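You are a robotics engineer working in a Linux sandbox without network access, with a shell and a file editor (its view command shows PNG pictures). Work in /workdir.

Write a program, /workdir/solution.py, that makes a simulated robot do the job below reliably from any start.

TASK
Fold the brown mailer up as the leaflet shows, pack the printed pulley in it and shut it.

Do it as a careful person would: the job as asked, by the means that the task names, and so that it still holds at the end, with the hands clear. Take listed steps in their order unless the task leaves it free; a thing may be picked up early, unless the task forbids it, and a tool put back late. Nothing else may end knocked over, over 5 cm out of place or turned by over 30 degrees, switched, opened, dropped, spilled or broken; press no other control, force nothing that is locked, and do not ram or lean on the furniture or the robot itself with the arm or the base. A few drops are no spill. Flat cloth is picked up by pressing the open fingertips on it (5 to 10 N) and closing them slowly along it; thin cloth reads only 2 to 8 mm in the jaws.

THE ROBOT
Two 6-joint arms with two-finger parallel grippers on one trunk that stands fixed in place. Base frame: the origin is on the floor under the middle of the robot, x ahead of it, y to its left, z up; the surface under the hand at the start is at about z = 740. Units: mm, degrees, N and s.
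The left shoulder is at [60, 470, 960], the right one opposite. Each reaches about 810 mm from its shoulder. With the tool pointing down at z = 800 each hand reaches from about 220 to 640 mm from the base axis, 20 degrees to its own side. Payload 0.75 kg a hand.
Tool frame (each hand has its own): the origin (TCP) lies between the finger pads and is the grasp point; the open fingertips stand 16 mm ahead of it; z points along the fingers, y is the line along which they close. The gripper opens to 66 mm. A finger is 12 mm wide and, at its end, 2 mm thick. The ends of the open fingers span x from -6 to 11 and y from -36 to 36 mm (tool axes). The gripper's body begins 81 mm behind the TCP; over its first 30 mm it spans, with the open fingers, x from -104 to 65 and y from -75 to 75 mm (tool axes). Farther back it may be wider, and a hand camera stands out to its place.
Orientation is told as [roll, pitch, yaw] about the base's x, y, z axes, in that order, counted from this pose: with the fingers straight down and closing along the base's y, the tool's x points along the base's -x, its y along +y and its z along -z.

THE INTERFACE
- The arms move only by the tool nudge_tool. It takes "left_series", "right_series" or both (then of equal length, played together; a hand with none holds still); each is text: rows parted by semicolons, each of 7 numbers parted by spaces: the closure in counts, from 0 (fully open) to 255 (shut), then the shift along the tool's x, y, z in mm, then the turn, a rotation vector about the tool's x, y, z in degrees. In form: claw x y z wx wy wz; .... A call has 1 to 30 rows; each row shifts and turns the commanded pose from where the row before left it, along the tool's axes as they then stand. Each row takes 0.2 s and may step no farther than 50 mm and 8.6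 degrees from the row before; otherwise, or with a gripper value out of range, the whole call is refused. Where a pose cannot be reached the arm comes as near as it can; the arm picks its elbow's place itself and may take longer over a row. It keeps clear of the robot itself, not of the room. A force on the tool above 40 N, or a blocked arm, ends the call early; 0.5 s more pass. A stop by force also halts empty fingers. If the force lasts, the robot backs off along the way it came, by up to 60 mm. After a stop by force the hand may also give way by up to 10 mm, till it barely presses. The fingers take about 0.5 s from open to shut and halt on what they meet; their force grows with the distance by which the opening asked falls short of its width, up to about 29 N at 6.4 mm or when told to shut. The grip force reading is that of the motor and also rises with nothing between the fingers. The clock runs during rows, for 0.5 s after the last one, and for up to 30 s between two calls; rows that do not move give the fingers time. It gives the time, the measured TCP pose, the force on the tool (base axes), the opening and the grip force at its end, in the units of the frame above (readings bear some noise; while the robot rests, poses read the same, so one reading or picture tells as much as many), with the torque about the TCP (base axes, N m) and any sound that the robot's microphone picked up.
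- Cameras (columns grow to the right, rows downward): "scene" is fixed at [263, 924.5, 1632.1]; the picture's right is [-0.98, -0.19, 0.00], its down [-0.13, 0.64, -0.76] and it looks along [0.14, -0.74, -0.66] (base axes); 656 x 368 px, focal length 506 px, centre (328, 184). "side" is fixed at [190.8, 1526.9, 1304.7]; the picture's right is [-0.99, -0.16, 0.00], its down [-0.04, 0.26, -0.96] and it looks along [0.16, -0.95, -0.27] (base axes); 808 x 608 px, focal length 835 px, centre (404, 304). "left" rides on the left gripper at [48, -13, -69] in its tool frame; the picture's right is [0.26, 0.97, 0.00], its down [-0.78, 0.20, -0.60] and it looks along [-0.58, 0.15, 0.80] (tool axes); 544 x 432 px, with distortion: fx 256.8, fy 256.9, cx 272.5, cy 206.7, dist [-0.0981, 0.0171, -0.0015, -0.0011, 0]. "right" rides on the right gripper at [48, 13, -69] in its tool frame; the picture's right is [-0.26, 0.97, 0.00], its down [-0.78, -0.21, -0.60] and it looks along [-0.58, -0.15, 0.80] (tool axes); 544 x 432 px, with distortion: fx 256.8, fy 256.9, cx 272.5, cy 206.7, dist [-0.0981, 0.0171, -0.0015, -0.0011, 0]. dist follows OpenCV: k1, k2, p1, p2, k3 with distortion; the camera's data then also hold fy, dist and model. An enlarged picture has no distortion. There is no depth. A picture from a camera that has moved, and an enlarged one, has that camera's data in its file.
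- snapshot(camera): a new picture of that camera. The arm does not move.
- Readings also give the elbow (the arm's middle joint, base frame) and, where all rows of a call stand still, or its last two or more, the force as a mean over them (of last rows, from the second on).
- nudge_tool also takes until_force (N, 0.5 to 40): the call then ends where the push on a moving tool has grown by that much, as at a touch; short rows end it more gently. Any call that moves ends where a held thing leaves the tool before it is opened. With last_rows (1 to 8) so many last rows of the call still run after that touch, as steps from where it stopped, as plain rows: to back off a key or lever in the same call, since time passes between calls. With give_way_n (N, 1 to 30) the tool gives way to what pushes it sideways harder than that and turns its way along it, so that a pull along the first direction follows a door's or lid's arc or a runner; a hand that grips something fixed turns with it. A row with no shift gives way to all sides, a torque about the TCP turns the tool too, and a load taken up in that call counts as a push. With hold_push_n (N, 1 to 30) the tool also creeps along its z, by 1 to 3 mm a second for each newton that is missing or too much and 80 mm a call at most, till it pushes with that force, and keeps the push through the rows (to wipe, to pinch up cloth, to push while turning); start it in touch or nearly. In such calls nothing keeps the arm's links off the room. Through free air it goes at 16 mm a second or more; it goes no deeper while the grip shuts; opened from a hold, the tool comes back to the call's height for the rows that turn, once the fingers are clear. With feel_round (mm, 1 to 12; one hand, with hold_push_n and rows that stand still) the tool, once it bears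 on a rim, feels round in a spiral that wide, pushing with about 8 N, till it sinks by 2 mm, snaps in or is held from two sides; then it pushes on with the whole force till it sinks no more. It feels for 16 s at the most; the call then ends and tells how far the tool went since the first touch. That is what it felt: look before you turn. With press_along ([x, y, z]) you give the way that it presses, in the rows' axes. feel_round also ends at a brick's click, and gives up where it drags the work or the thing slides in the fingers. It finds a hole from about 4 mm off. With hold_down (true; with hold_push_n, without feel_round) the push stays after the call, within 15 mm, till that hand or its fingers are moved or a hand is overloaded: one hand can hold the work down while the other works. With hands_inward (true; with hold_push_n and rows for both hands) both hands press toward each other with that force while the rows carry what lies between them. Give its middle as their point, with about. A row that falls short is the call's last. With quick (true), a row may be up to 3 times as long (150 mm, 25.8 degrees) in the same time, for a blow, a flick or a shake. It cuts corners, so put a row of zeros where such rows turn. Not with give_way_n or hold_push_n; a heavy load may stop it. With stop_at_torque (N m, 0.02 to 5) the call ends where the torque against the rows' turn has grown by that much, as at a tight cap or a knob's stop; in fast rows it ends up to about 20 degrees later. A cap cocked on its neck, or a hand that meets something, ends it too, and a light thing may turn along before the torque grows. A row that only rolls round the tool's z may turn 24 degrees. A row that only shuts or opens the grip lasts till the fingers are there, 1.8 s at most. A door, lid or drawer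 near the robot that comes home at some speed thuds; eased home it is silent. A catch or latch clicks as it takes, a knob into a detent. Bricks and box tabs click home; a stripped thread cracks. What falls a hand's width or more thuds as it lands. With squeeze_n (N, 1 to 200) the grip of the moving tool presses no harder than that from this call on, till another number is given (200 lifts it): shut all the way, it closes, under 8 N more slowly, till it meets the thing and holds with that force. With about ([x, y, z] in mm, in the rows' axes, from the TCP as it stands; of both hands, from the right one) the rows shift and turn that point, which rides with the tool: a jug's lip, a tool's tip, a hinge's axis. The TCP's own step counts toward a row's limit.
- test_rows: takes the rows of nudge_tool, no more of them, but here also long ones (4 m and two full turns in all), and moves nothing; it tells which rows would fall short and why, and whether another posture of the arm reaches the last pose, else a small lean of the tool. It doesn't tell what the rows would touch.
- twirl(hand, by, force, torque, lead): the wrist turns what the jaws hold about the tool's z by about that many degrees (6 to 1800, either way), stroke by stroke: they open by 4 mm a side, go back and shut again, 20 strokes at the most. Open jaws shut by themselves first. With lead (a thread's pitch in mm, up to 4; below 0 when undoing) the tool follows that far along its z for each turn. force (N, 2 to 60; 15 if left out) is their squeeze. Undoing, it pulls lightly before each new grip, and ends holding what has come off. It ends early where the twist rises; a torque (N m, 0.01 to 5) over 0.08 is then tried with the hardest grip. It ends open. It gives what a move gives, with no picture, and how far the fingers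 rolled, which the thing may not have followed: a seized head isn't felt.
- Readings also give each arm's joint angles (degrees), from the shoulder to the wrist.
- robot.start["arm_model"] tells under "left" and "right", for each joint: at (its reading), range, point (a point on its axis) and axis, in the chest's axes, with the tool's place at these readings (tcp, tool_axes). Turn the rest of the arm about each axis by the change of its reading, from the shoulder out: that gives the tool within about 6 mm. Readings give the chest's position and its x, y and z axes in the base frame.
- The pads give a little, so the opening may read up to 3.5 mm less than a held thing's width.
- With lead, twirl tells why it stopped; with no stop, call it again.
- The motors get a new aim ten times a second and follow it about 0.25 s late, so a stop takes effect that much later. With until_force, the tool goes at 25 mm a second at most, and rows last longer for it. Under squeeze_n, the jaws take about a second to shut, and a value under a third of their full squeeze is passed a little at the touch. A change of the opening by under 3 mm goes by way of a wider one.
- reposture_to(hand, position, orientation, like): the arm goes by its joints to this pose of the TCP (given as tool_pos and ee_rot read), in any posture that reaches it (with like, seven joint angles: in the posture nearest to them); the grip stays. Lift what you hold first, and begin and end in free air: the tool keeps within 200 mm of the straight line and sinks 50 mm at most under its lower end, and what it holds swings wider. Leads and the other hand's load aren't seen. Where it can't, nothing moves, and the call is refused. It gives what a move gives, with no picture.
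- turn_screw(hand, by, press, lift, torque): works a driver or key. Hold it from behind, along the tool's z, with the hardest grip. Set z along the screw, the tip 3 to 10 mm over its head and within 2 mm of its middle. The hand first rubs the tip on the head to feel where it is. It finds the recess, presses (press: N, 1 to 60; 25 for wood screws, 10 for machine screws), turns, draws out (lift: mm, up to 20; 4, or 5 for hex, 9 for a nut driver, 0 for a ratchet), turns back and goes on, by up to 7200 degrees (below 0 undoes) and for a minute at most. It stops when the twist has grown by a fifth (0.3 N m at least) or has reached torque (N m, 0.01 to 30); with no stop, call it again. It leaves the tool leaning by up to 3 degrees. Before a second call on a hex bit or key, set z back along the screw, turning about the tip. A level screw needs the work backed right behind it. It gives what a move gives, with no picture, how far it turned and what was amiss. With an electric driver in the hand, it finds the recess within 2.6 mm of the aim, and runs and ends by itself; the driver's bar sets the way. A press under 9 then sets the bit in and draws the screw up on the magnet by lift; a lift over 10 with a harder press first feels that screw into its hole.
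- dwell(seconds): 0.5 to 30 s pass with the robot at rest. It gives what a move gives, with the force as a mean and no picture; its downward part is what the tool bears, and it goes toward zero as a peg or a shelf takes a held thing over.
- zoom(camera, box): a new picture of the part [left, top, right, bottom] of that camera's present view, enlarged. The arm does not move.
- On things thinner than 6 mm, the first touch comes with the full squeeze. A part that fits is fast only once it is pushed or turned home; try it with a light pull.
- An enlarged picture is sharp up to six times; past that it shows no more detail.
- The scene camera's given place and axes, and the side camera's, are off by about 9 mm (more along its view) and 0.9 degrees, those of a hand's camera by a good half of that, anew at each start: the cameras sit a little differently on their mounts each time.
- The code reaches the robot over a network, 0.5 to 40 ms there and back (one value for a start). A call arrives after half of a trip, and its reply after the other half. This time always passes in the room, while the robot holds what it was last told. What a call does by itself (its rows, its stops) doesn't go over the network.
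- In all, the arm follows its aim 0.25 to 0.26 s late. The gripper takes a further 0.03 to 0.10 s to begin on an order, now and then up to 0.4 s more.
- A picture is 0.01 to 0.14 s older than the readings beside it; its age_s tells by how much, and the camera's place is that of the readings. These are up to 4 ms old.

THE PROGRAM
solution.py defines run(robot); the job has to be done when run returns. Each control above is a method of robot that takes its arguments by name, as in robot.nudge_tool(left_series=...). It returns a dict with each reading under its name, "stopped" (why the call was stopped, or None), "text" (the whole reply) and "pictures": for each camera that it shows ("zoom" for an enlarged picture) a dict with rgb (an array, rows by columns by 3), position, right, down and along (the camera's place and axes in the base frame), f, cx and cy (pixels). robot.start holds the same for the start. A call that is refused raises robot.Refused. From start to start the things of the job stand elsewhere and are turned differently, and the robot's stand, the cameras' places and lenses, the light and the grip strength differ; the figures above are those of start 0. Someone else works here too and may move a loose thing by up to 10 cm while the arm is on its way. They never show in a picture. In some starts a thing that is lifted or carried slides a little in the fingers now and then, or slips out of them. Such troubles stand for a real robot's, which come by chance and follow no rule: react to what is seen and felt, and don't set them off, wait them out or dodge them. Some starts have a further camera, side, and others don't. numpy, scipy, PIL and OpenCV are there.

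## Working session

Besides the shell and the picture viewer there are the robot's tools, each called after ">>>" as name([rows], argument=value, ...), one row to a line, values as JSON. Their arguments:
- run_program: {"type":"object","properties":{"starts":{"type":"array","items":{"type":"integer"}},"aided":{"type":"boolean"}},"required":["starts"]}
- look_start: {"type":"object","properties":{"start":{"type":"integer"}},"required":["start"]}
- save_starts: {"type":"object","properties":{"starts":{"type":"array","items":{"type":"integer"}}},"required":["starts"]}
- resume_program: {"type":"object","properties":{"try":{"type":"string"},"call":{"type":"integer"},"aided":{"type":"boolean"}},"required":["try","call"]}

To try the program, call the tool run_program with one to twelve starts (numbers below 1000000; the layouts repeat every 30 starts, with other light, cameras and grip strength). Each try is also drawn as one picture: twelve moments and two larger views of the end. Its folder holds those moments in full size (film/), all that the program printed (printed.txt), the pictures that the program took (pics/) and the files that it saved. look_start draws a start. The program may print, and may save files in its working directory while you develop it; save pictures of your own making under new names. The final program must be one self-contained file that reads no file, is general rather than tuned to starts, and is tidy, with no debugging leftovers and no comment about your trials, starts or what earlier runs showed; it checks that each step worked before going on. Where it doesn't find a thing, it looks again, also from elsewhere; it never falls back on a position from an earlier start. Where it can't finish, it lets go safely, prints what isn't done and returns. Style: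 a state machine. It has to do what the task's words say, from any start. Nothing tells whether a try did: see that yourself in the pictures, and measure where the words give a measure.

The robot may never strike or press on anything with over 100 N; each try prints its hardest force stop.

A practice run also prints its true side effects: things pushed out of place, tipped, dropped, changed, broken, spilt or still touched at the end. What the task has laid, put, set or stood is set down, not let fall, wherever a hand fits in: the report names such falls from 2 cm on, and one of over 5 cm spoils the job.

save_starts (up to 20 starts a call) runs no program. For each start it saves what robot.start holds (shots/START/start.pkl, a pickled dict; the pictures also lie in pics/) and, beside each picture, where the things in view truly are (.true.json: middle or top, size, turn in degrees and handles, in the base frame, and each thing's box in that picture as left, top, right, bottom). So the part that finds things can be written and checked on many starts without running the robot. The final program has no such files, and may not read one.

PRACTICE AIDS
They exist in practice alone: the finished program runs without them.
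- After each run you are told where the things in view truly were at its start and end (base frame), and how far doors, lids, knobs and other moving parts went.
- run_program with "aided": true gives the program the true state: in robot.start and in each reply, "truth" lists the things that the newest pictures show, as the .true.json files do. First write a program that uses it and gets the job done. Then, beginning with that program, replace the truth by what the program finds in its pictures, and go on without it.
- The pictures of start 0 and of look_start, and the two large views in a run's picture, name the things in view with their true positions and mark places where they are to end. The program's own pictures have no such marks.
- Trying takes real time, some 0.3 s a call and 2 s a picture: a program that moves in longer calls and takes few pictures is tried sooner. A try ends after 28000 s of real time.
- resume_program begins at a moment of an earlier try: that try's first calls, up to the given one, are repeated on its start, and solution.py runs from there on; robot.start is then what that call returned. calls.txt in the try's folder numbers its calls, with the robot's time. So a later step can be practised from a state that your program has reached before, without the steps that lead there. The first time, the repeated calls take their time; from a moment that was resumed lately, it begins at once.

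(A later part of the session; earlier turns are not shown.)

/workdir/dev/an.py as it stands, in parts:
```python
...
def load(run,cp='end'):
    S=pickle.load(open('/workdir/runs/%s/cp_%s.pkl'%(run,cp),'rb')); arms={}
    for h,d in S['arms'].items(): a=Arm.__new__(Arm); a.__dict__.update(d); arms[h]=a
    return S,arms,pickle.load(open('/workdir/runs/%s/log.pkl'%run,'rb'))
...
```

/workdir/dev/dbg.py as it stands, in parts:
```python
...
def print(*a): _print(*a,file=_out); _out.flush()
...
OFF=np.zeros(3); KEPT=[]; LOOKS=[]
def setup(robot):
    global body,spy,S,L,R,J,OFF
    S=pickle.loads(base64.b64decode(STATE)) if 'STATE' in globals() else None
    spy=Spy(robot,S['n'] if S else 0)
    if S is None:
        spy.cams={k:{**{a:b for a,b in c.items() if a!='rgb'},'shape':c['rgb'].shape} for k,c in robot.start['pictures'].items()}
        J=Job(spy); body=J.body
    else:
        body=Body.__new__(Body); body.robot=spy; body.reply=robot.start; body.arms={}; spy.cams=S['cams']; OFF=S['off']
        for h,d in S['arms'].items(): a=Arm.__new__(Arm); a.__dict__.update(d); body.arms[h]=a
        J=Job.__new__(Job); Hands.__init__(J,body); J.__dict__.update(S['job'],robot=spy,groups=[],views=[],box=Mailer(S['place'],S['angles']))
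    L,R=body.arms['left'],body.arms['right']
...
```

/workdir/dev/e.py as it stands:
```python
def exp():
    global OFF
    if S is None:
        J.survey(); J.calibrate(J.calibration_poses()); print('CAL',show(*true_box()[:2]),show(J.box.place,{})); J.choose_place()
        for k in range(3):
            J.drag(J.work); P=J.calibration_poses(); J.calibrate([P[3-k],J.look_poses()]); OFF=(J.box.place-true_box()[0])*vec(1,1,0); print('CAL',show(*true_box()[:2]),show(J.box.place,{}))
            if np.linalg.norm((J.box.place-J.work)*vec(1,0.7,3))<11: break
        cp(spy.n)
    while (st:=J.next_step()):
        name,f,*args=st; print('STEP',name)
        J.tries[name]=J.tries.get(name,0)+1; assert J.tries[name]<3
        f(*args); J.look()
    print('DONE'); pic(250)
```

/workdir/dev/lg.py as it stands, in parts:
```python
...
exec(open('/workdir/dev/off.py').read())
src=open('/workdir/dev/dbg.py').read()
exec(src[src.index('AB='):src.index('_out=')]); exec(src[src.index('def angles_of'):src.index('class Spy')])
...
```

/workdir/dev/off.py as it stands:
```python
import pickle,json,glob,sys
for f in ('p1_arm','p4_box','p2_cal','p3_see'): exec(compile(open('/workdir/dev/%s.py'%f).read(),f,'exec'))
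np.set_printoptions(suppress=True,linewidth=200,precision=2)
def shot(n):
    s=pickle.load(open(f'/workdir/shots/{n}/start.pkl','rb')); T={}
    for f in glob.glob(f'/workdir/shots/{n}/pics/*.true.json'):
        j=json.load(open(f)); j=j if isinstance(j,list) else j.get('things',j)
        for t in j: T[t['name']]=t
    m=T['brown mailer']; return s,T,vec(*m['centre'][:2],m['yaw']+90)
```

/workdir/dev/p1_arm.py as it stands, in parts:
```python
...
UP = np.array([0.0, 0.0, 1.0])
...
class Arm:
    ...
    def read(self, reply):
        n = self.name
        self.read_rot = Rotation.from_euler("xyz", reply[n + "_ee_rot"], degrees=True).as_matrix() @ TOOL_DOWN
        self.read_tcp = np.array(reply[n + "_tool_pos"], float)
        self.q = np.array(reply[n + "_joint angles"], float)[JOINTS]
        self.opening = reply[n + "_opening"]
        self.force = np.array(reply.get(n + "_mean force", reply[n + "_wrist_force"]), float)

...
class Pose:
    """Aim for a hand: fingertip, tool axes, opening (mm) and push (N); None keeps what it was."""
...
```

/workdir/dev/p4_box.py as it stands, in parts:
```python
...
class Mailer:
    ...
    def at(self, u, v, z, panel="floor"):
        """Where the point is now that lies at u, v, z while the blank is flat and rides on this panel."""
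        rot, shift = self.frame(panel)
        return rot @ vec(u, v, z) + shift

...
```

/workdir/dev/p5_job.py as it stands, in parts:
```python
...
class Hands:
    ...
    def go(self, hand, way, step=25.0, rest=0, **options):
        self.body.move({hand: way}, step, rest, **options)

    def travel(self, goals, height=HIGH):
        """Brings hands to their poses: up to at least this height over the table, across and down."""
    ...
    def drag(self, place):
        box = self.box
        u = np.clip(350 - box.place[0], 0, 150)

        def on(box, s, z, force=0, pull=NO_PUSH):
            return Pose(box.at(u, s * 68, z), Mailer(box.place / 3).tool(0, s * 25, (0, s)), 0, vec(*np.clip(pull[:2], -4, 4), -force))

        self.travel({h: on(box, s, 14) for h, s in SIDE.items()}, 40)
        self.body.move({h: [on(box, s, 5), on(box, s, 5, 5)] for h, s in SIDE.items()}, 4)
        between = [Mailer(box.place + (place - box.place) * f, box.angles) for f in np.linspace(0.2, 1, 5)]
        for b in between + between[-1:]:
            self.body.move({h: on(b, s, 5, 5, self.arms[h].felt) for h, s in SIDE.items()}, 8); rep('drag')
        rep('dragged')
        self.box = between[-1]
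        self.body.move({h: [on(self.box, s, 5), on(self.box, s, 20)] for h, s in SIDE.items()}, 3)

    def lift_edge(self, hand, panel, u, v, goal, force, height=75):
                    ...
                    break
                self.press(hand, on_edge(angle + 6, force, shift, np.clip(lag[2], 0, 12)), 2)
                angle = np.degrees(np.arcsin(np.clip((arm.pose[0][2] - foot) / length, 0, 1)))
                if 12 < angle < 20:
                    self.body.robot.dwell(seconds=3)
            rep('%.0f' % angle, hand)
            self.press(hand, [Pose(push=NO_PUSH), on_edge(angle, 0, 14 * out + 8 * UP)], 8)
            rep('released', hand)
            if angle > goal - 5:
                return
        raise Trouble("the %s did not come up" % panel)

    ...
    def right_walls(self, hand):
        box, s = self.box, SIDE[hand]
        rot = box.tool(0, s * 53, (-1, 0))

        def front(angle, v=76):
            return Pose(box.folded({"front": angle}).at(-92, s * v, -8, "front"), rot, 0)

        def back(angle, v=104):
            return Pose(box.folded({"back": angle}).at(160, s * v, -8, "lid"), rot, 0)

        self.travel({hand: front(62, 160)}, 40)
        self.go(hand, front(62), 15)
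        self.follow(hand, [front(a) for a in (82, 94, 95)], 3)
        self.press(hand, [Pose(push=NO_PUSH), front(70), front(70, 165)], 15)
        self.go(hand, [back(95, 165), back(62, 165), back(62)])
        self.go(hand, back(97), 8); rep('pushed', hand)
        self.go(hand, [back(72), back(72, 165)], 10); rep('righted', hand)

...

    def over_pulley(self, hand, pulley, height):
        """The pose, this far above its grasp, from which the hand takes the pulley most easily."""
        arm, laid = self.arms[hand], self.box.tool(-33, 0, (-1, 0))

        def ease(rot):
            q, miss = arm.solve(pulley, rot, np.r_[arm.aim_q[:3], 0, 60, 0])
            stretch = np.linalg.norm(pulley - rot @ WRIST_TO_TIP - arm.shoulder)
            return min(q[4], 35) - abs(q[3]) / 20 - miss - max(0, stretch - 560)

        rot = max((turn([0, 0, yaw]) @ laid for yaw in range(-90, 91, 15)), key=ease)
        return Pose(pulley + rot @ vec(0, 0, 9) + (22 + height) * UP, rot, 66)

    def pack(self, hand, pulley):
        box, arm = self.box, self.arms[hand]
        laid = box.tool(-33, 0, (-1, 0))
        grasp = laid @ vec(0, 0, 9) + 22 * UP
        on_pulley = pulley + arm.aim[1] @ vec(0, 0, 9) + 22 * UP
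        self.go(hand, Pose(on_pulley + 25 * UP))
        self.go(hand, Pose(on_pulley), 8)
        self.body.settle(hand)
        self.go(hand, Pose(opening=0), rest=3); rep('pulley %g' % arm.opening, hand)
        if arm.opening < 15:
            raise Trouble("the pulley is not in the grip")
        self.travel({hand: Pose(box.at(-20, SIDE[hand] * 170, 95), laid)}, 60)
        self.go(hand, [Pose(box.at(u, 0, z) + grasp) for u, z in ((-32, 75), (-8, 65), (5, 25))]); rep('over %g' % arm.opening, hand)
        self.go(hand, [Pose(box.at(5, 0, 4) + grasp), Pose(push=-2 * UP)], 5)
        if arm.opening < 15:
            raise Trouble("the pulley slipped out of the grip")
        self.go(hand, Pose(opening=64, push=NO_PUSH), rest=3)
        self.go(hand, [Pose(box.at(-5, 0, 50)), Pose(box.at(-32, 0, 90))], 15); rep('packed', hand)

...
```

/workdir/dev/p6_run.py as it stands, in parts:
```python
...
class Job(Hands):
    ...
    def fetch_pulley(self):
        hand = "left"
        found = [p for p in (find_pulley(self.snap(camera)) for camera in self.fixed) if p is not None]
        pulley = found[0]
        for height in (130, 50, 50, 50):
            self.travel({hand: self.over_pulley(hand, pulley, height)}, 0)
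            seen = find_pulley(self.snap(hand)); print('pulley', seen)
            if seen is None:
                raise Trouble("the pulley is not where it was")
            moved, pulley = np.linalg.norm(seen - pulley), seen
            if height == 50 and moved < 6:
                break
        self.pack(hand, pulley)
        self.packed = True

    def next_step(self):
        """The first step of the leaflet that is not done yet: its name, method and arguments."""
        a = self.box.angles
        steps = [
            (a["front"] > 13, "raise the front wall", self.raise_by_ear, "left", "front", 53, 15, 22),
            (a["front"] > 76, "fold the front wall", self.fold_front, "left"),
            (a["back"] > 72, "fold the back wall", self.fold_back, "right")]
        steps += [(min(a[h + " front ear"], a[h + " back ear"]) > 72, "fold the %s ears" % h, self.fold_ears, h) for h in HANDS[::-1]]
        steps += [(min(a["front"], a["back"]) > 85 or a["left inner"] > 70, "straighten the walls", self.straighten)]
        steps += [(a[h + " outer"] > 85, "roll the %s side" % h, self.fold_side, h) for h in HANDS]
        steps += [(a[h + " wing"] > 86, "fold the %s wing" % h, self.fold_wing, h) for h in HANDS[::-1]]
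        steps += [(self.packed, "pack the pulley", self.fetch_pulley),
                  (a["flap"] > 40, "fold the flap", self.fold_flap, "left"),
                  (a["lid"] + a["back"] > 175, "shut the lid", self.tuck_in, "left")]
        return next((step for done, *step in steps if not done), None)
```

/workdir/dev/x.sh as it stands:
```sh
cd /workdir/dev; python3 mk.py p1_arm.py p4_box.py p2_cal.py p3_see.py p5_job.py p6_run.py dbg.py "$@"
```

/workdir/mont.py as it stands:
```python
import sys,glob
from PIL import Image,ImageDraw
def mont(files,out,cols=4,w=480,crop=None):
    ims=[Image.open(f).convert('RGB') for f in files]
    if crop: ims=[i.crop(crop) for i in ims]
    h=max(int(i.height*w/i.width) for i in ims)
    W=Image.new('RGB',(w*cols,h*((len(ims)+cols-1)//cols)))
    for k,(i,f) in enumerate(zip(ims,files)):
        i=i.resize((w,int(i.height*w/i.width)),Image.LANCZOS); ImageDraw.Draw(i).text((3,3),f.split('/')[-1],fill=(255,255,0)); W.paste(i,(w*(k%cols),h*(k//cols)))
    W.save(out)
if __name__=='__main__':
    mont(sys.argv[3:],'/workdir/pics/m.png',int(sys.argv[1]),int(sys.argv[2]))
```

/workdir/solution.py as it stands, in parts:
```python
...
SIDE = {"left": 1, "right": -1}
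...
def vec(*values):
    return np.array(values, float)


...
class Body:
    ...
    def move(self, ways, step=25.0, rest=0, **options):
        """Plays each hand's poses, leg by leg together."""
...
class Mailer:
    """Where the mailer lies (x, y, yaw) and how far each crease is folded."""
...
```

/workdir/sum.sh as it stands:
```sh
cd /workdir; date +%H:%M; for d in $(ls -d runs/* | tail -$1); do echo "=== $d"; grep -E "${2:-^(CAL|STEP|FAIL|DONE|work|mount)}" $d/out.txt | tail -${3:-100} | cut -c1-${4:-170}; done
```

```bash
cd /workdir; sh sum.sh 4 "^(CAL|STEP|FAIL|DONE|work|LOOK|STOP|<run|Assert)" 100 130; grep -A14 "STEP straighten" runs/046_start1/out.txt | cut -c1-150 | head -20; grep -E "drag" runs/046_start1/out.txt | cut -c1-150;  tail -32 runs/046_start16/out.txt | cut -c1-130
```

```text
20:26
=== runs/046_start0
CAL (392.0 -29.0 -20.0)  (391.3 -25.8 -19.8) 
work [364 -20 -5] [545 291 744]
CAL (376.0 -28.0 -14.0)  (375.2 -26.1 -13.7) 
CAL (370.0 -22.0 -10.0)  (369.4 -18.4 -9.3) 
CAL (367.0 -25.0 -9.0)  (366.1 -21.8 -8.1) 
STEP raise the front wall
LOOK #104 (368.1 -20.8 -8.0) F=17 lfe=10
STEP fold the front wall
LOOK #124 (371.1 -20.8 -9.0) F=84 lfe=-3
STEP fold the back wall
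LOOK #171 (372.1 -19.8 -9.0) F=84 B=83 lid=5 lfe=-3 rbe=-14
STEP fold the right ears
LOOK #202 (375.1 -21.8 -9.0) F=78 B=82 lid=5 lfe=-3 rfe=87 rbe=81
STEP fold the left ears
LOOK #233 (378.1 -20.8 -9.0) F=77 B=81 lid=5 lfe=87 rfe=87 lbe=83 rbe=81
STEP straighten the walls
LOOK #247 (381.1 -19.8 -10.0) F=85 B=89 lid=5 lfe=87 rfe=87 lbe=83 rbe=81
STEP straighten the walls
LOOK #261 (387.1 -18.8 -10.0) F=85 B=89 lid=5 lfe=87 rfe=87 lbe=83 rbe=81
STEP straighten the walls
FAIL Traceback (most recent call last):
AssertionError
=== runs/046_start1
CAL (393.0 18.0 -6.0)  (395.6 21.1 -5.1) 
work [364 -20 -5] [560 311 744]
CAL (370.0 -18.0 -5.0)  (371.9 -15.5 -4.2) 
STEP raise the front wall
LOOK #74 (370.9 -15.5 -4.0) F=16 lfe=10
STEP fold the front wall
LOOK #94 (373.9 -13.5 -6.0) F=85 lfe=-3
STEP fold the back wall
LOOK #141 (374.9 -12.5 -7.0) F=84 B=85 lid=5 lfe=-3 lbe=-4
STEP fold the right ears
LOOK #172 (377.9 -13.5 -6.0) F=78 B=81 lid=5 lfe=-3 rfe=85 lbe=-4 rbe=80
STEP fold the left ears
LOOK #203 (379.9 -11.5 -6.0) F=78 B=77 lid=5 lfe=87 rfe=85 lbe=83 rbe=80
STEP straighten the walls
LOOK #217 (383.9 -11.5 -7.0) F=85 B=88 lid=6 lfe=87 rfe=85 lbe=83 rbe=80
STEP straighten the walls
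LOOK #231 (385.9 -11.5 -8.0) F=85 B=88 lid=6 lfe=86 rfe=85 lbe=83 rbe=80
STEP straighten the walls
FAIL Traceback (most recent call last):
AssertionError
=== runs/046_start14
CAL (257.0 -7.0 -2.0)  (258.7 -10.9 -2.5) 
work [364 -20 -5] [456 314 744]
CAL (352.0 -11.0 -6.0)  (353.1 -15.5 -6.4) 
CAL (361.0 -13.0 -5.0)  (362.1 -18.2 -6.0) 
STEP raise the front wall
LOOK #87 (362.1 -18.2 -5.0) F=17 lfe=10
STEP fold the front wall
LOOK #107 (366.1 -17.2 -6.0) F=84 lfe=-3
STEP fold the back wall
LOOK #153 (367.1 -16.2 -6.0) F=84 B=86 lid=4 lfe=-3 lbe=-5 rbe=-14
STEP fold the right ears
LOOK #184 (371.1 -17.2 -5.0) F=77 B=82 lid=3 lfe=-3 rfe=86 lbe=-5 rbe=81
STEP fold the left ears
LOOK #215 (373.1 -15.2 -5.0) F=77 B=82 lid=3 lfe=86 rfe=86 lbe=83 rbe=81
STEP straighten the walls
LOOK #229 (374.1 -13.2 -5.0) F=84 B=89 lid=4 lfe=86 rfe=86 lbe=83 rbe=81
STEP straighten the walls
LOOK #243 (376.1 -12.2 -6.0) F=84 B=89 lid=4 lfe=86 rfe=86 lbe=83 rbe=81
STEP straighten the walls
FAIL Traceback (most recent call last):
AssertionError
=== runs/046_start16
CAL (355.0 66.0 8.0)  (359.2 65.9 8.4) 
work [364 -20 -5] [353 347 744]
CAL (364.0 -7.0 0.0)  (368.2 -7.0 0.3) 
CAL (363.0 -18.0 -4.0)  (366.5 -19.0 -4.1) 
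STEP raise the front wall
FAIL *args); J.look()
<run_path>.Trouble: the left front ear did not come up
STEP straighten the walls
   f[-1.0 2.3 2.0] #208 L [-70 76 35] lag [0.9 0.2 2.5] box 379,-14,-7 t0 F=88
   f[-0.8 2.6 2.2] #209 L [-63 74 40] lag [2.2 1.7 0.3] box 380,-15,-7 t1 F=92
   f[-0.6 2.8 2.1] #210 L [-62 74 40] lag [1.4 1.6 -0.0] box 381,-15,-7 t1 
   pushed #213 L [50 103 107] lag [-4 1.2 0.3] box 382,-15,-7 t0 lid=9 lw=6 F=85 B=93
   righted #214 L [92 163 101] lag [-0.0 2.3 0.5] B=89 lw=1
LOOK #217 (383.9 -11.5 -7.0) F=85 B=88 lid=6 lfe=87 rfe=85 lbe=83 rbe=80
STEP straighten the walls
   f[-0.6 1.7 0.3] #222 L [-69 76 37] lag [0.2 0.3 0.8] box 383,-14,-8 t0 F=88
   f[0.0 1.4 0.5] #223 L [-63 75 39] lag [2.6 0.6 0.7] box 384,-14,-8 t0 F=92
   f[-0.1 1.5 0.5] #224 L [-60 76 40] lag [-0.1 0.2 -0.0] box 386,-14,-8 t1 
   pushed #227 L [49 104 108] lag [-4 0.3 0.0] box 386,-14,-8 t0 lw=6 F=85 B=93
   righted #228 L [91 164 100] lag [-0.5 1.3 1.2] B=89 lw=2
LOOK #231 (385.9 -11.5 -8.0) F=85 B=88 lid=6 lfe=86 rfe=85 lbe=83 rbe=80
STEP straighten the walls
FAIL Traceback (most recent call last):
  File "solution.py", line 1281, in run
    try: exp()
         ~~~^^
  File "solution.py", line 1295, in exp
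   drag #32 L [0.1 63 5] lag [-6 -4 -0.5] R [-5 -76 4] lag [-0.6 -0.3 0.7] box 392,12,-6 t0 
   drag #33 L [-5 54 6] lag [-6 -4 -0.6] R [-10 -87 4] lag [-1.4 1.1 0.8] box 387,4,-6 t0 
   drag #34 L [-14 44 5] lag [-2.3 -2.2 0.3] R [-16 -96 5] lag [-0.8 1.3 0.2] box 381,-3,-5 t0 
   drag #35 L [-24 32 5] lag [1.9 0.7 -0.1] R [-22 -104 4] lag [0.2 0.7 0.7] box 375,-11,-5 t0 
   drag #36 L [-31 22 5] lag [3 2.7 0.0] R [-28 -112 4] lag [0.2 -0.1 0.8] box 370,-18,-4 t0 
   drag #37 L [-31 21 5] lag [3 3 0.1] R [-28 -112 5] lag [0.1 -0.1 0.3] box 369,-18,-4 t0 
   dragged #37 L [-31 21 5] lag [3 3 0.1] R [-28 -112 5] lag [0.1 -0.1 0.3] 
CAL (363.0 -18.0 -4.0)  (366.5 -19.0 -4.1) 
STEP raise the front wall
   table -0.6492523309781291 #67 L [-76 109 12] lag [-0.4 0.6 -0.4] 
   edge [-2.8 0.1 -0.7] #68 L [-79 105 12] lag [2.8 -1.1 0.0] 
   27 #73 L [-90 85 35] lag [11 16 -2.7] box 363,-17,-4 t0 lfe=3
   released #74 L [-76 114 43] lag [-0.0 -0.6 1.3] box 364,-17,-4 t0 
   table -0.6739436684237035 #81 L [-75 109 12] lag [-1.4 0.8 -0.3] 
   edge [0.5 0.4 -1.0] #82 L [-75 105 12] lag [-0.5 -1.4 0.4] 
   21 #85 L [-84 91 30] lag [9 12 -1.9] lfe=38
   released #86 L [-76 118 38] lag [-0.2 -2.7 1.0] lfe=15
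   table -0.5366032517673602 #91 L [-75 109 12] lag [-0.6 1.0 -0.5] 
   edge [-8 -11 0.8] #92 L [-84 94 14] lag [8 10 -1.3] box 364,-17,-3 t0 lfe=24
   0 #92 L [-84 94 14] lag [8 10 -1.3] 
   released #93 L [-77 120 20] lag [0.7 -1.3 0.9] lfe=16
   table -0.47865934898970863 #100 L [-77 110 12] lag [0.9 -0.3 -0.5] 
   edge [-7 -12 1.9] #101 L [-83 93 15] lag [7 11 -2.4] box 364,-16,-3 t0 lfe=26
   0 #101 L [-83 93 15] lag [7 11 -2.4] 
   released #102 L [-76 120 20] lag [0.2 -1.3 1.0] lfe=15
   table -0.6568744568910461 #109 L [-74 110 12] lag [-1.5 -0.4 -0.3] 
   edge [-6 -12 1.3] #110 L [-82 93 14] lag [6 11 -1.9] lfe=25
   0 #110 L [-82 93 14] lag [6 11 -1.9] 
   released #111 L [-76 120 20] lag [-0.2 -1.3 0.8] lfe=15
FAIL *args); J.look()
    ~^^^^^^^
  File "solution.py", line 798, in raise_by_ear
    self.lift_edge(hand, ear, e * 76, 136, 40, 7)
    ~~~~~~~~~~~~~~^^^^^^^^^^^^^^^^^^^^^^^^^^^^^^^
  File "solution.py", line 780, in lift_edge
    raise Trouble("the %s did not come up" % panel)
<run_path>.Trouble: the left front ear did not come up

   fail #111 L [-76 120 20] lag [-0.2 -1.3 0.8] R [-26 -7 3] lag [-4 -2.9 1.6] 
```

```bash
cd /workdir; ls runs/046_start16/film; python3 - <<'E'
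exec(open('/workdir/dev/off.py').read())
import collections
for n in range(20):
    s,T,p=shot(n)
    print(n,p.astype(int),'; '.join('%s %s %s'%(k[:14],np.array(t.get('centre',t.get('top'))).astype(int),np.array(t.get('size',[0])).astype(int)) for k,t in T.items() if not k.startswith('brown') and 'pulley' not in k))
E
```

```text
00_0s.png
01_6s.png
02_20s.png
03_43s.png
04_55s.png
05_66s.png
06_81s.png
07_93s.png
08_106s.png
09_125s.png
10_141s.png
11_151s.png
0 [392 -29 -20] order tray [548 286 745] [130 110  10]
1 [393  18  -6] 
2 [368  38 -11] order tray [513 294 745] [130 110  10]
3 [394 -90  -5] 
4 [387  31  22] order tray [435 298 745] [130 110  10]
5 [295  33   3] order tray [517 298 745] [130 110  10]
6 [353  70 -32] 
7 [ 300 -136  -27] mailer leaflet [ 561 -530  873] [420 193 265]
8 [370 -92 -50] 
9 [330  -1   0] order tray [509 341 745] [130 110  10]
10 [298  44   3] order tray [494 281 745] [130 110  10]
11 [282  23 -24] order tray [491 320 745] [130 110  10]
12 [352  64   9] order tray [443 292 745] [130 110  10]
13 [365 -38  -2] 
14 [257  -7  -2] order tray [449 318 745] [130 110  10]
15 [260  38  15] order tray [498 308 745] [130 110  10]
16 [355  66   8] order tray [345 341 745] [130 110  10]
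17 [356 -59 -13] order tray [495 294 745] [130 110  10]
18 [300 -10 -16] order tray [296 298 745] [130 110  10]
19 [362 -54   3] 
```

View /workdir/runs/046_start16/film.png

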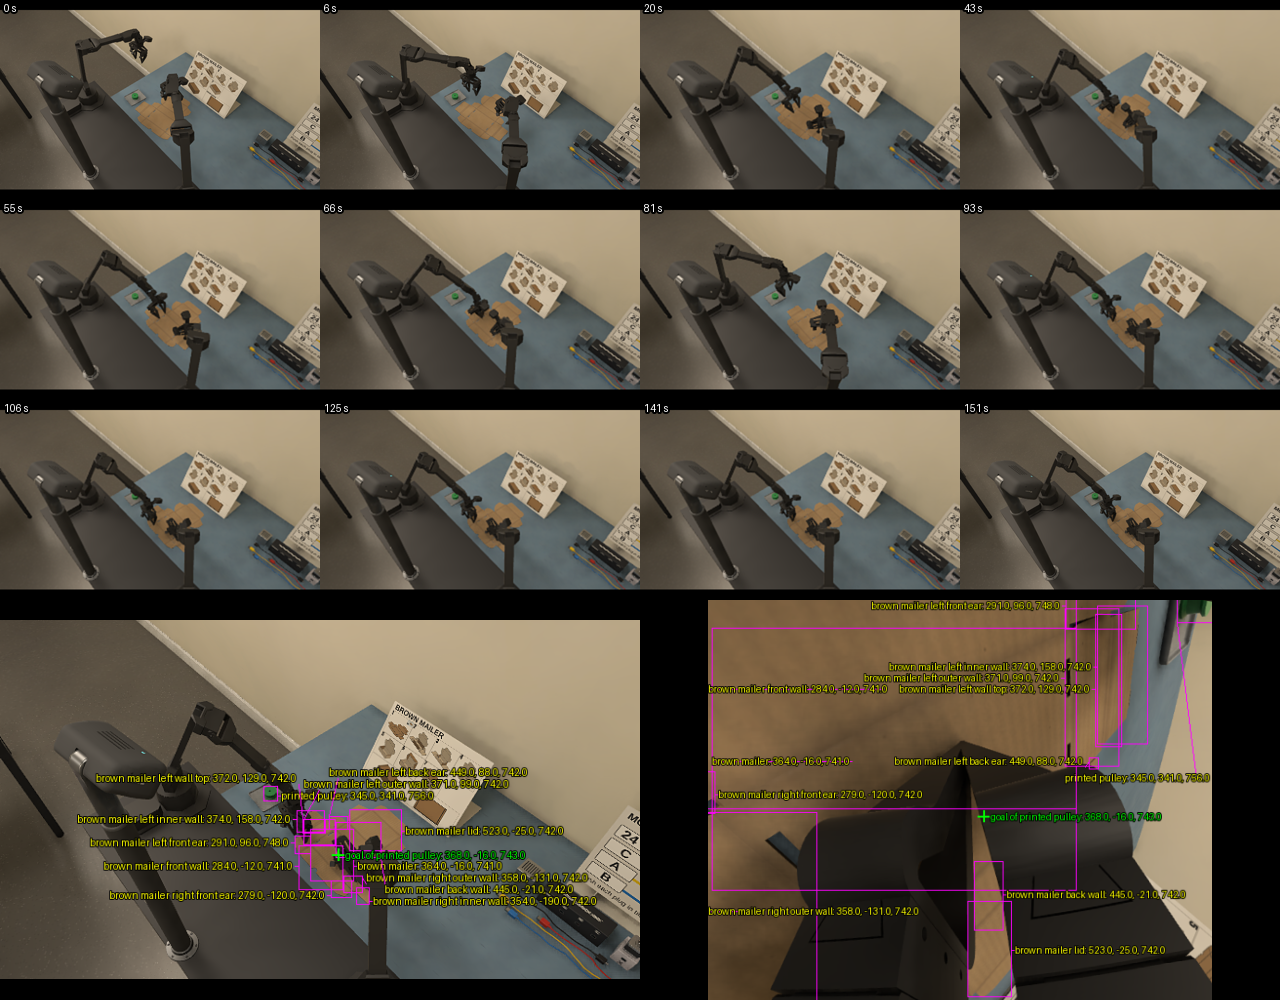

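```bash
cd /workdir/dev; python3 - <<'E'
s=open('p5_job.py').read()
s=s.replace('''            if angle > goal - 5:
                return''','''            if angle > goal - 5 or shift @ out < -7:
                return''')
s=s.replace('for a in (82, 94, 95)], 3)','for a in (82, 92)], 3)')
s=s.replace('between = [Mailer(box.place + (place - box.place) * f, box.angles)','between = [Mailer(box.place + (place - box.place) * vec(1.12, 1.12, 1.4) * f, box.angles)')
s=s.replace('for b in between + between[-1:]:','for b in between:').replace('''        self.box = between[-1]
        self.body.move({h: [on(self.box, s, 5), on(self.box, s, 20)] for h, s in SIDE.items()}, 3)''','''        self.body.move({h: [on(between[-1], s, z) for z in (5, 20)] for h, s in SIDE.items()}, 3)
        self.box = Mailer(place, box.angles)''')
open('p5_job.py','w').write(s)
s=open('p6_run.py').read()
s=s.replace('min(a["front"], a["back"]) > 85 or','min(a["front"], a["back"]) > 82 or')
open('p6_run.py','w').write(s)
E
cat > multi.py <<'E'
# builds a solution that picks its checkpoint by the clock of robot.start
import sys,base64,pickle,subprocess
subprocess.run(['sh','/workdir/dev/x.sh',sys.argv[1]])
D={}
for a in sys.argv[2:]:
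    run,n=a.split(':'); d='/workdir/runs/'+run; b=open(f'{d}/cp_{n}.pkl','rb').read(); S=pickle.loads(b)
    r=[e[3] for e in pickle.load(open(d+'/log.pkl','rb')) if e[0]==S['n']]
    D[r[0]['clock']]=base64.b64encode(b); print(run,S['n'],r[0]['clock'])
open('/workdir/solution.py','a').write('\nSTATES=%r\n'%D)
E
python3 - <<'E'
s=open('/workdir/dev/dbg.py').read()
s=s.replace("""    S=pickle.loads(base64.b64decode(STATE)) if 'STATE' in globals() else None
""","""    S=pickle.loads(base64.b64decode(STATE)) if 'STATE' in globals() else None
    if 'STATES' in globals(): S=pickle.loads(base64.b64decode(STATES[min(STATES,key=lambda c:abs(c-robot.start['clock']))]))
""")
open('/workdir/dev/dbg.py','w').write(s)
import pickle
log=pickle.load(open('/workdir/runs/046_start1/log.pkl','rb'))
print([ (e[0],e[1],list(e[3].keys())) for e in log if e[0]==203])
E
python3 multi.py e.py 046_start1:203 046_start0:233 046_start14:215
```

```text
[(203, 'snapshot', ['stopped', 'text', 'taken', 'truth', 'pictures'])]Traceback (most recent call last):
  File "/workdir/dev/multi.py", line 8, in <module>
    D[r[0]['clock']]=base64.b64encode(b); print(run,S['n'],r[0]['clock'])
      ~~~~^^^^^^^^^
KeyError: 'clock'
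```

```bash
cd /workdir/dev; python3 - <<'E'
import pickle
log=pickle.load(open('/workdir/runs/046_start1/log.pkl','rb'))
r=[e[3] for e in log if e[0]==203][0]; print(r['text'][:200],r['taken'],{k:v for k,v in r['pictures']['right'].items() if k!='rgb'})
s=open('dbg.py').read()
s=s.replace("abs(c-robot.start['clock'])","np.abs(np.array(c)-state_key(robot.start)).sum()")
s=s.replace("def setup(robot):","""def state_key(r): return tuple(np.ravel([[p['position'],100*np.array(p['along'])] for p in r['pictures'].values()])[:6].tolist())
def setup(robot):""")
open('dbg.py','w').write(s)
s=open('multi.py').read()
s=s.replace("D={}","def state_key(r): return tuple(np.ravel([[p['position'],100*np.array(p['along'])] for p in r['pictures'].values()])[:6].tolist())\nimport numpy as np\nD={}").replace("D[r[0]['clock']]","D[state_key(r[0])]").replace(",r[0]['clock'])",")")
open('multi.py','w').write(s)
E
python3 multi.py e.py 046_start1:203 046_start0:233 046_start14:215
```

```text
taken  {'position': array([ 257.2, -236.2, 1049.1]), 'right': array([-0.6862,  0.706 ,  0.1751]), 'down': array([0.576 , 0.3804, 0.7236]), 'along': array([ 0.4443,  0.5974, -0.6676]), 'f': 256.8, 'cx': 272.5, 'cy': 206.7, 'fy': 256.9, 'dist': array([-0.0981,  0.0171, -0.0015, -0.0011,  0.    ]), 'model': 'radial', 'age_s': 0.042}
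046_start1 203
046_start0 233
046_start14 215
```

>>> resume_program(try="046_start1", call=203, aided=true)

```text
start 1: the program ran to its end; ended at 673 s after 133 calls; force stops 0; side effects: none; picture: runs/047_start1/film.png
truly, at the start (base frame, mm): brown mailer middle [393.0, 18.0, 741.0], turned -96.0 degrees; printed pulley middle [562.0, 301.0, 756.0], turned 72.0 degrees; brown mailer inside top [397.0, 17.0, 743.0], turned -96.0 degrees; brown mailer right front ear middle [304.0, -83.0, 741.0], turned to -0.0 degrees (shut 90.0, open 0.0); brown mailer right outer wall middle [382.0, -97.0, 741.0], turned to -0.0 degrees (shut 90.0, open 0.0); brown mailer right wall top middle [379.0, -127.0, 741.0], turned to 0.0 degrees (shut 90.0, open 0.0); brown mailer right inner wall middle [376.0, -156.0, 741.0], turned to 0.0 degrees (shut 90.0, open 0.0); brown mailer front wall middle [313.0, 25.0, 741.0], turned to 0.0 degrees (shut 90.0, open 0.0); brown mailer right back ear middle [461.0, -98.0, 741.0], turned to 0.0 degrees (shut 90.0, open 0.0); brown mailer back wall middle [473.0, 10.0, 741.0], turned to -0.0 degrees (shut 90.0, open 0.0); brown mailer left inner wall middle [410.0, 191.0, 741.0], turned to 0.0 degrees (shut 90.0, open 0.0); brown mailer left wall top middle [407.0, 162.0, 741.0], turned to 0.0 degrees (shut 90.0, open 0.0); brown mailer left front ear middle [325.0, 133.0, 741.0], turned to -0.0 degrees (shut 90.0, open 0.0); brown mailer left outer wall middle [404.0, 132.0, 741.0], turned to -0.0 degrees (shut 90.0, open 0.0); brown mailer right lid wing middle [543.0, -94.0, 741.0], turned to 0.0 degrees (shut 90.0, open 0.0); brown mailer lid middle [552.0, 2.0, 741.0], turned to -0.0 degrees (shut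 90.0, open 0.0)
truly, at the end (base frame, mm): brown mailer middle [376.0, -14.0, 741.0], turned -99.0 degrees; printed pulley middle [562.0, 301.0, 756.0], turned 72.0 degrees; brown mailer inside top [380.0, -15.0, 743.0], turned -99.0 degrees; order tray middle [562.0, 301.0, 745.0], turned 72.0 degrees; brown mailer right lid wing middle [402.0, -96.0, 848.0], turned to 92.1 degrees (shut 90.0, open 0.0); brown mailer right wall top middle [362.0, -98.0, 795.0], turned to 82.1 degrees (shut 90.0, open 0.0); brown mailer tuck flap middle [436.0, -24.0, 922.0], turned to -4.0 degrees (shut 90.0, open 0.0); brown mailer right outer wall middle [362.0, -102.0, 768.0], turned to 89.5 degrees (shut 90.0, open 0.0); brown mailer right inner wall middle [363.0, -95.0, 769.0], turned to 97.0 degrees (shut 90.0, open 0.0); brown mailer right back ear middle [394.0, -103.0, 768.0], turned to 89.4 degrees (shut 90.0, open 0.0); brown mailer lid middle [433.0, -24.0, 847.0], turned to 3.2 degrees (shut 90.0, open 0.0); brown mailer front wall middle [322.0, -6.0, 768.0], turned to 89.5 degrees (shut 90.0, open 0.0); brown mailer left lid wing middle [427.0, 55.0, 848.0], turned to 92.1 degrees (shut 90.0, open 0.0); brown mailer back wall middle [431.0, -23.0, 768.0], turned to 86.1 degrees (shut 90.0, open 0.0); mailer leaflet middle [793.0, 76.0, 873.0], turned -86.0 degrees; brown mailer left back ear middle [421.0, 65.0, 768.0], turned to 89.4 degrees (shut 90.0, open 0.0)
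truly, parts that move: brown mailer right front ear turns from 90 (shut) to 0 (open) degrees: -0 at the start, -15.1 to 147.9 on the way, 89.5 at the end; brown mailer right outer wall turns from 90 (shut) to 0 (open) degrees: -0 at the start, -0.1 to 90.5 on the way, 89.5 at the end; brown mailer right wall top turns from 90 (shut) to 0 (open) degrees: 0 at the start, -1.2 to 98.1 on the way, 82.1 at the end; brown mailer right inner wall turns from 90 (shut) to 0 (open) degrees: 0 at the start, 0 to 110.2 on the way, 97 at the end; brown mailer front wall turns from 90 (shut) to 0 (open) degrees: 0 at the start, 0 to 141.9 on the way, 89.5 at the end; brown mailer right back ear turns from 90 (shut) to 0 (open) degrees: 0 at the start, -26 to 139.6 on the way, 89.4 at the end; brown mailer back wall turns from 90 (shut) to 0 (open) degrees: -0 at the start, -0 to 88.6 on the way, 86.1 at the end; brown mailer left inner wall turns from 90 (shut) to 0 (open) degrees: 0 at the start, 0 to 110.4 on the way, 99 at the end
```

```bash
cd /workdir; grep -v "^   f\[" runs/047_start1/out.txt | cut -c1-170
```

```text
STEP straighten the walls
   pushed #212 L [50 104 108] lag [-4 0.4 -0.2] box 380,-14,-7 t0 lid=8 lw=6 F=85 B=93
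   righted #213 L [93 162 101] lag [-1.0 2.7 0.2] box 381,-14,-7 t0 B=89 lw=1
LOOK #216 (382.9 -11.5 -7.0) F=85 B=88 lid=6 lfe=87 rfe=85 lbe=83 rbe=80
STEP roll the left side
   grip 2.2 #220 R [-55 -47 31] lag [1.0 0.3 1.5] box 381,-15,-7 t0 F=89 B=87 lid=6
   tilted #222 L [-10 220 11] lag [-1.9 1.8 -0.8] R [-52 -48 49] lag [-1.7 1.3 1.3] box 383,-13,-8 t8 F=84 ro=3
   down #224 L [-10 189 8] lag [-1.8 1.3 0.0] R [-53 -48 31] lag [-1.0 1.2 1.0] box 383,-17,-8 t0 F=90 lo=12 lt=7 li=6 ro=1
   low #237 L [-17 70 4] lag [2.3 3 -0.1] F=90 lbe=91 lo=90 lt=99 li=47
STOP stopped in row 6 (left hand): the held thing left the tool; 
   half #239 [-16 83 4] o 14.3 Fz -1 [89.5, 69.9, 105.6] [383.0, -17.0, 742.0]
   pinched #241 [-20 84 11] o 8.4 Fz -1 [90.0, 69.7, 110.4] [380.0, -16.0, 742.0]
  # 243 heard click, click
  # 243 heard: click, click
   dragged #243 [-19 84 4] o 9.0 Fz 6 [89.7, 80.3, 100.1] [379.0, -16.0, 741.0]
   side #245 [-20 109 82] o 36.1 Fz -1 [89.5, 80.2, 98.9] [380.0, -18.0, 741.0]
LOOK #251 (381.9 -15.5 -8.0) F=89 B=87 lid=5 lfe=90 rfe=85 lbe=89 rbe=80 lo=90 lt=80 li=99
STEP roll the right side
   grip 2.2 #259 L [-54 48 33] lag [0.3 -0.6 -0.8] box 380,-18,-8 t0 lbe=89 lt=80 li=99
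   tilted #261 L [-55 46 49] lag [0.6 0.5 0.7] R [-14 -221 9] lag [2.0 -0.5 1.5] box 379,-22,-8 t6 
   down #263 L [-55 48 32] lag [0.7 -1.1 -0.5] R [-12 -190 6] lag [-0.2 0.1 1.7] box 380,-17,-7 t0 ro=12 rt=7 ri=6
   low #276 R [-17 -72 2.4] lag [2.3 -0.7 1.6] ri=50
STOP stopped in row 6 (right hand): the held thing left the tool;
   half #278 [-14 -84 4] o 13.7 Fz -2 [89.6, 70.0, 106.7] [379.0, -17.0, 742.0]
   pinched #280 [-17 -86 12] o 8.4 Fz -1 [90.0, 69.9, 110.2] [377.0, -18.0, 742.0]
  # 282 heard click, click
  # 282 heard: click, click
   dragged #282 [-16 -85 2.6] o 9.0 Fz 3 [89.6, 82.8, 97.7] [377.0, -17.0, 741.0]
   side #284 [-20 -110 83] o 36.1 Fz -2 [89.5, 82.6, 96.6] [378.0, -15.0, 741.0]
LOOK #290 (379.9 -12.5 -8.0) F=89 B=87 lid=5 lfe=90 rfe=90 lbe=89 rbe=80 lo=90 lt=80 li=99 ro=90 rt=83 ri=97
STEP fold the right wing
   grip 2 #301 R [56 -110 127] lag [-0.1 0.3 -0.0] box 377,-17,-8 t0 rt=83
   peak #302 R [42 -49 126] lag [-0.3 4 0.1] box 375,-16,-9 t0 lid=1 flap=-15 rw=154
   right wing #307 L [-27 85 75] lag [-0.0 -0.1 -0.2] R [-19 -150 164] lag [-0.9 -0.1 0.8] box 375,-15,-9 t0 lid=3 flap=-4 ro=90 rw=92
LOOK #310 (376.9 -12.5 -9.0) F=89 B=86 lid=3 flap=-4 lfe=90 rfe=90 lbe=89 rbe=80 lo=90 lt=80 li=99 ro=90 rt=83 ri=97 rw=92
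STEP fold the left wing
   grip 2.2 #321 L [58 110 127] lag [1.3 -0.1 0.5] box 376,-13,-9 t0 ri=98
   peak #322 L [49 52 126] lag [-2.9 -7 0.2] box 375,-13,-8 t0 lid=-0 flap=-11 lw=154
   left wing #327 L [-19 150 164] lag [-0.8 0.2 0.7] R [-28 -85 73] lag [0.8 -0.1 1.9] box 376,-14,-9 t0 lid=3 flap=-4 lw=92
LOOK #330 (377.9 -11.5 -9.0) F=89 B=86 lid=3 flap=-4 lfe=90 rfe=90 lbe=89 rbe=80 lo=90 lt=80 li=99 ro=90 rt=82 ri=97 lw=92 rw=92
STEP pack the pulley
pulley None
FAIL ceback (most recent call last):
  File "solution.py", line 1283, in run
    try: exp()
         ~~~^^
  File "solution.py", line 1298, in exp
    f(*args); J.look()
    ~^^^^^^^
  File "solution.py", line 1180, in fetch_pulley
    raise Trouble("the pulley is not where it was")
<run_path>.Trouble: the pulley is not where it was

   fail #334 L [154 340 149] lag [0.8 1.0 -0.6] R [-56 -180 230] lag [-0.0 0.6 1.6] 
```

```bash
cd /workdir; ls runs/047_start1/pics | tail -12; python3 mont.py 2 540 $(ls runs/047_start1/pics/*.png | grep -v zoom | tail -5 | grep -v side)
```

```text
375_right.json
375_right.png
376_scene.json
376_scene.png
377_side.json
377_side.png
379_left.json
379_left.png
380_zoom.json
380_zoom.png
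381_zoom.json
381_zoom.png
```

View /workdir/pics/m.png

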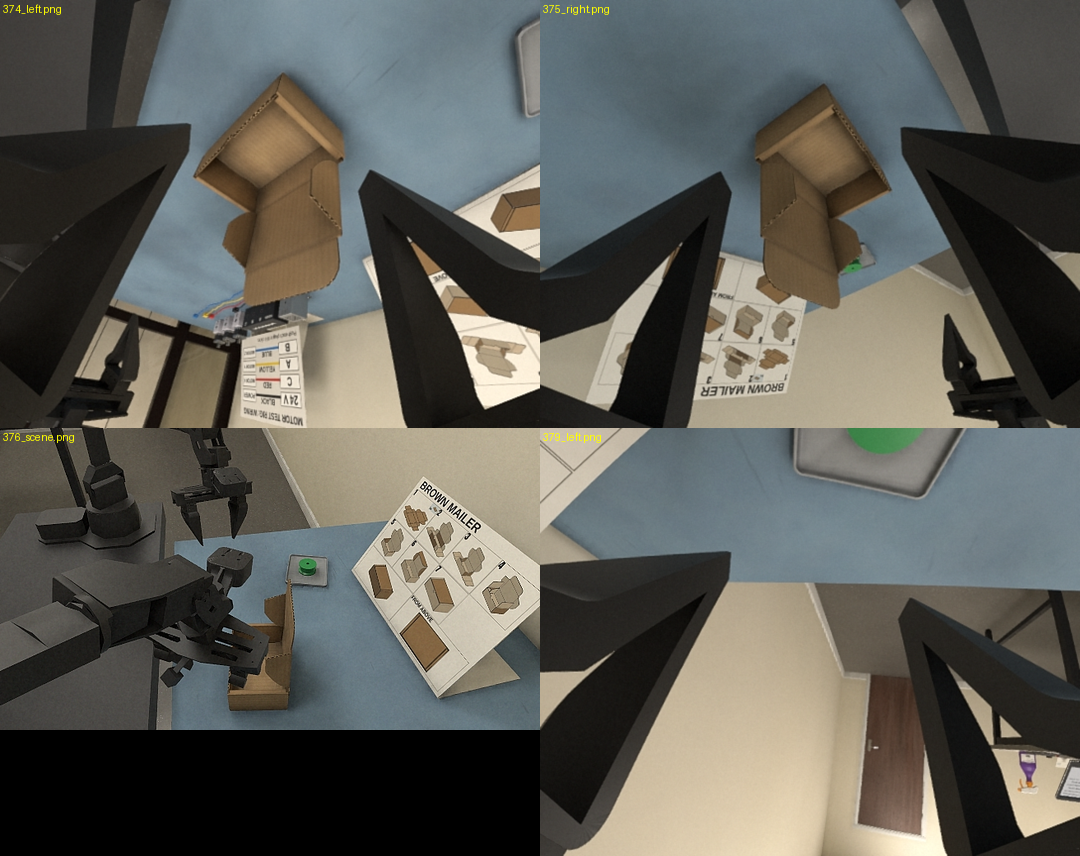

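```bash
cd /workdir/dev; python3 - <<'E'
s=open('p5_job.py').read()
s=s.replace('''    def over_pulley(self, hand, pulley, height):
        """The pose, this far above its grasp, from which the hand takes the pulley most easily."""''','''    def before_pulley(self, hand, pulley, distance):
        """The pose, this far short of its grasp, from which the hand takes the pulley most easily."""''')
s=s.replace("return Pose(pulley + rot @ vec(0, 0, 9) + (22 + height) * UP, rot, 66)","return Pose(pulley + rot @ vec(distance / 5, 0, 9 - distance) + 22 * UP, rot, 66)")
s=s.replace('''        self.go(hand, Pose(on_pulley + 25 * UP))
''','''        self.go(hand, Pose(on_pulley - 20 * arm.aim[1][:, 2]), 12)
''')
s=s.replace('''        self.travel({hand: Pose(box.at(-20, SIDE[hand] * 170, 95), laid)}, 60)
        self.go(hand, [Pose(box.at(u, 0, z) + grasp) for u, z in ((-32, 75), (-8, 65), (5, 25))]); rep''','''        self.travel({hand: Pose(box.at(-28, SIDE[hand] * 150, 19) + grasp, laid)}, 0)
        self.go(hand, [Pose(box.at(u, SIDE[hand] * v, z) + grasp) for u, v, z in ((-28, 140, 66), (-28, 0, 66), (-8, 0, 58), (5, 0, 25))]); rep''')
open('p5_job.py','w').write(s)
s=open('p6_run.py').read()
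s=s.replace('''        pulley = found[0]
        for height in (130, 50, 50, 50):
            self.travel({hand: self.over_pulley(hand, pulley, height)}, 0)''','''        pulley = (found + [self.pulley])[0]
        for height in (120, 50, 50, 50):
            self.travel({hand: self.before_pulley(hand, pulley, height)}, 0)''')
open('p6_run.py','w').write(s)
E
sh x.sh e.py
```

```text
(no output)
```

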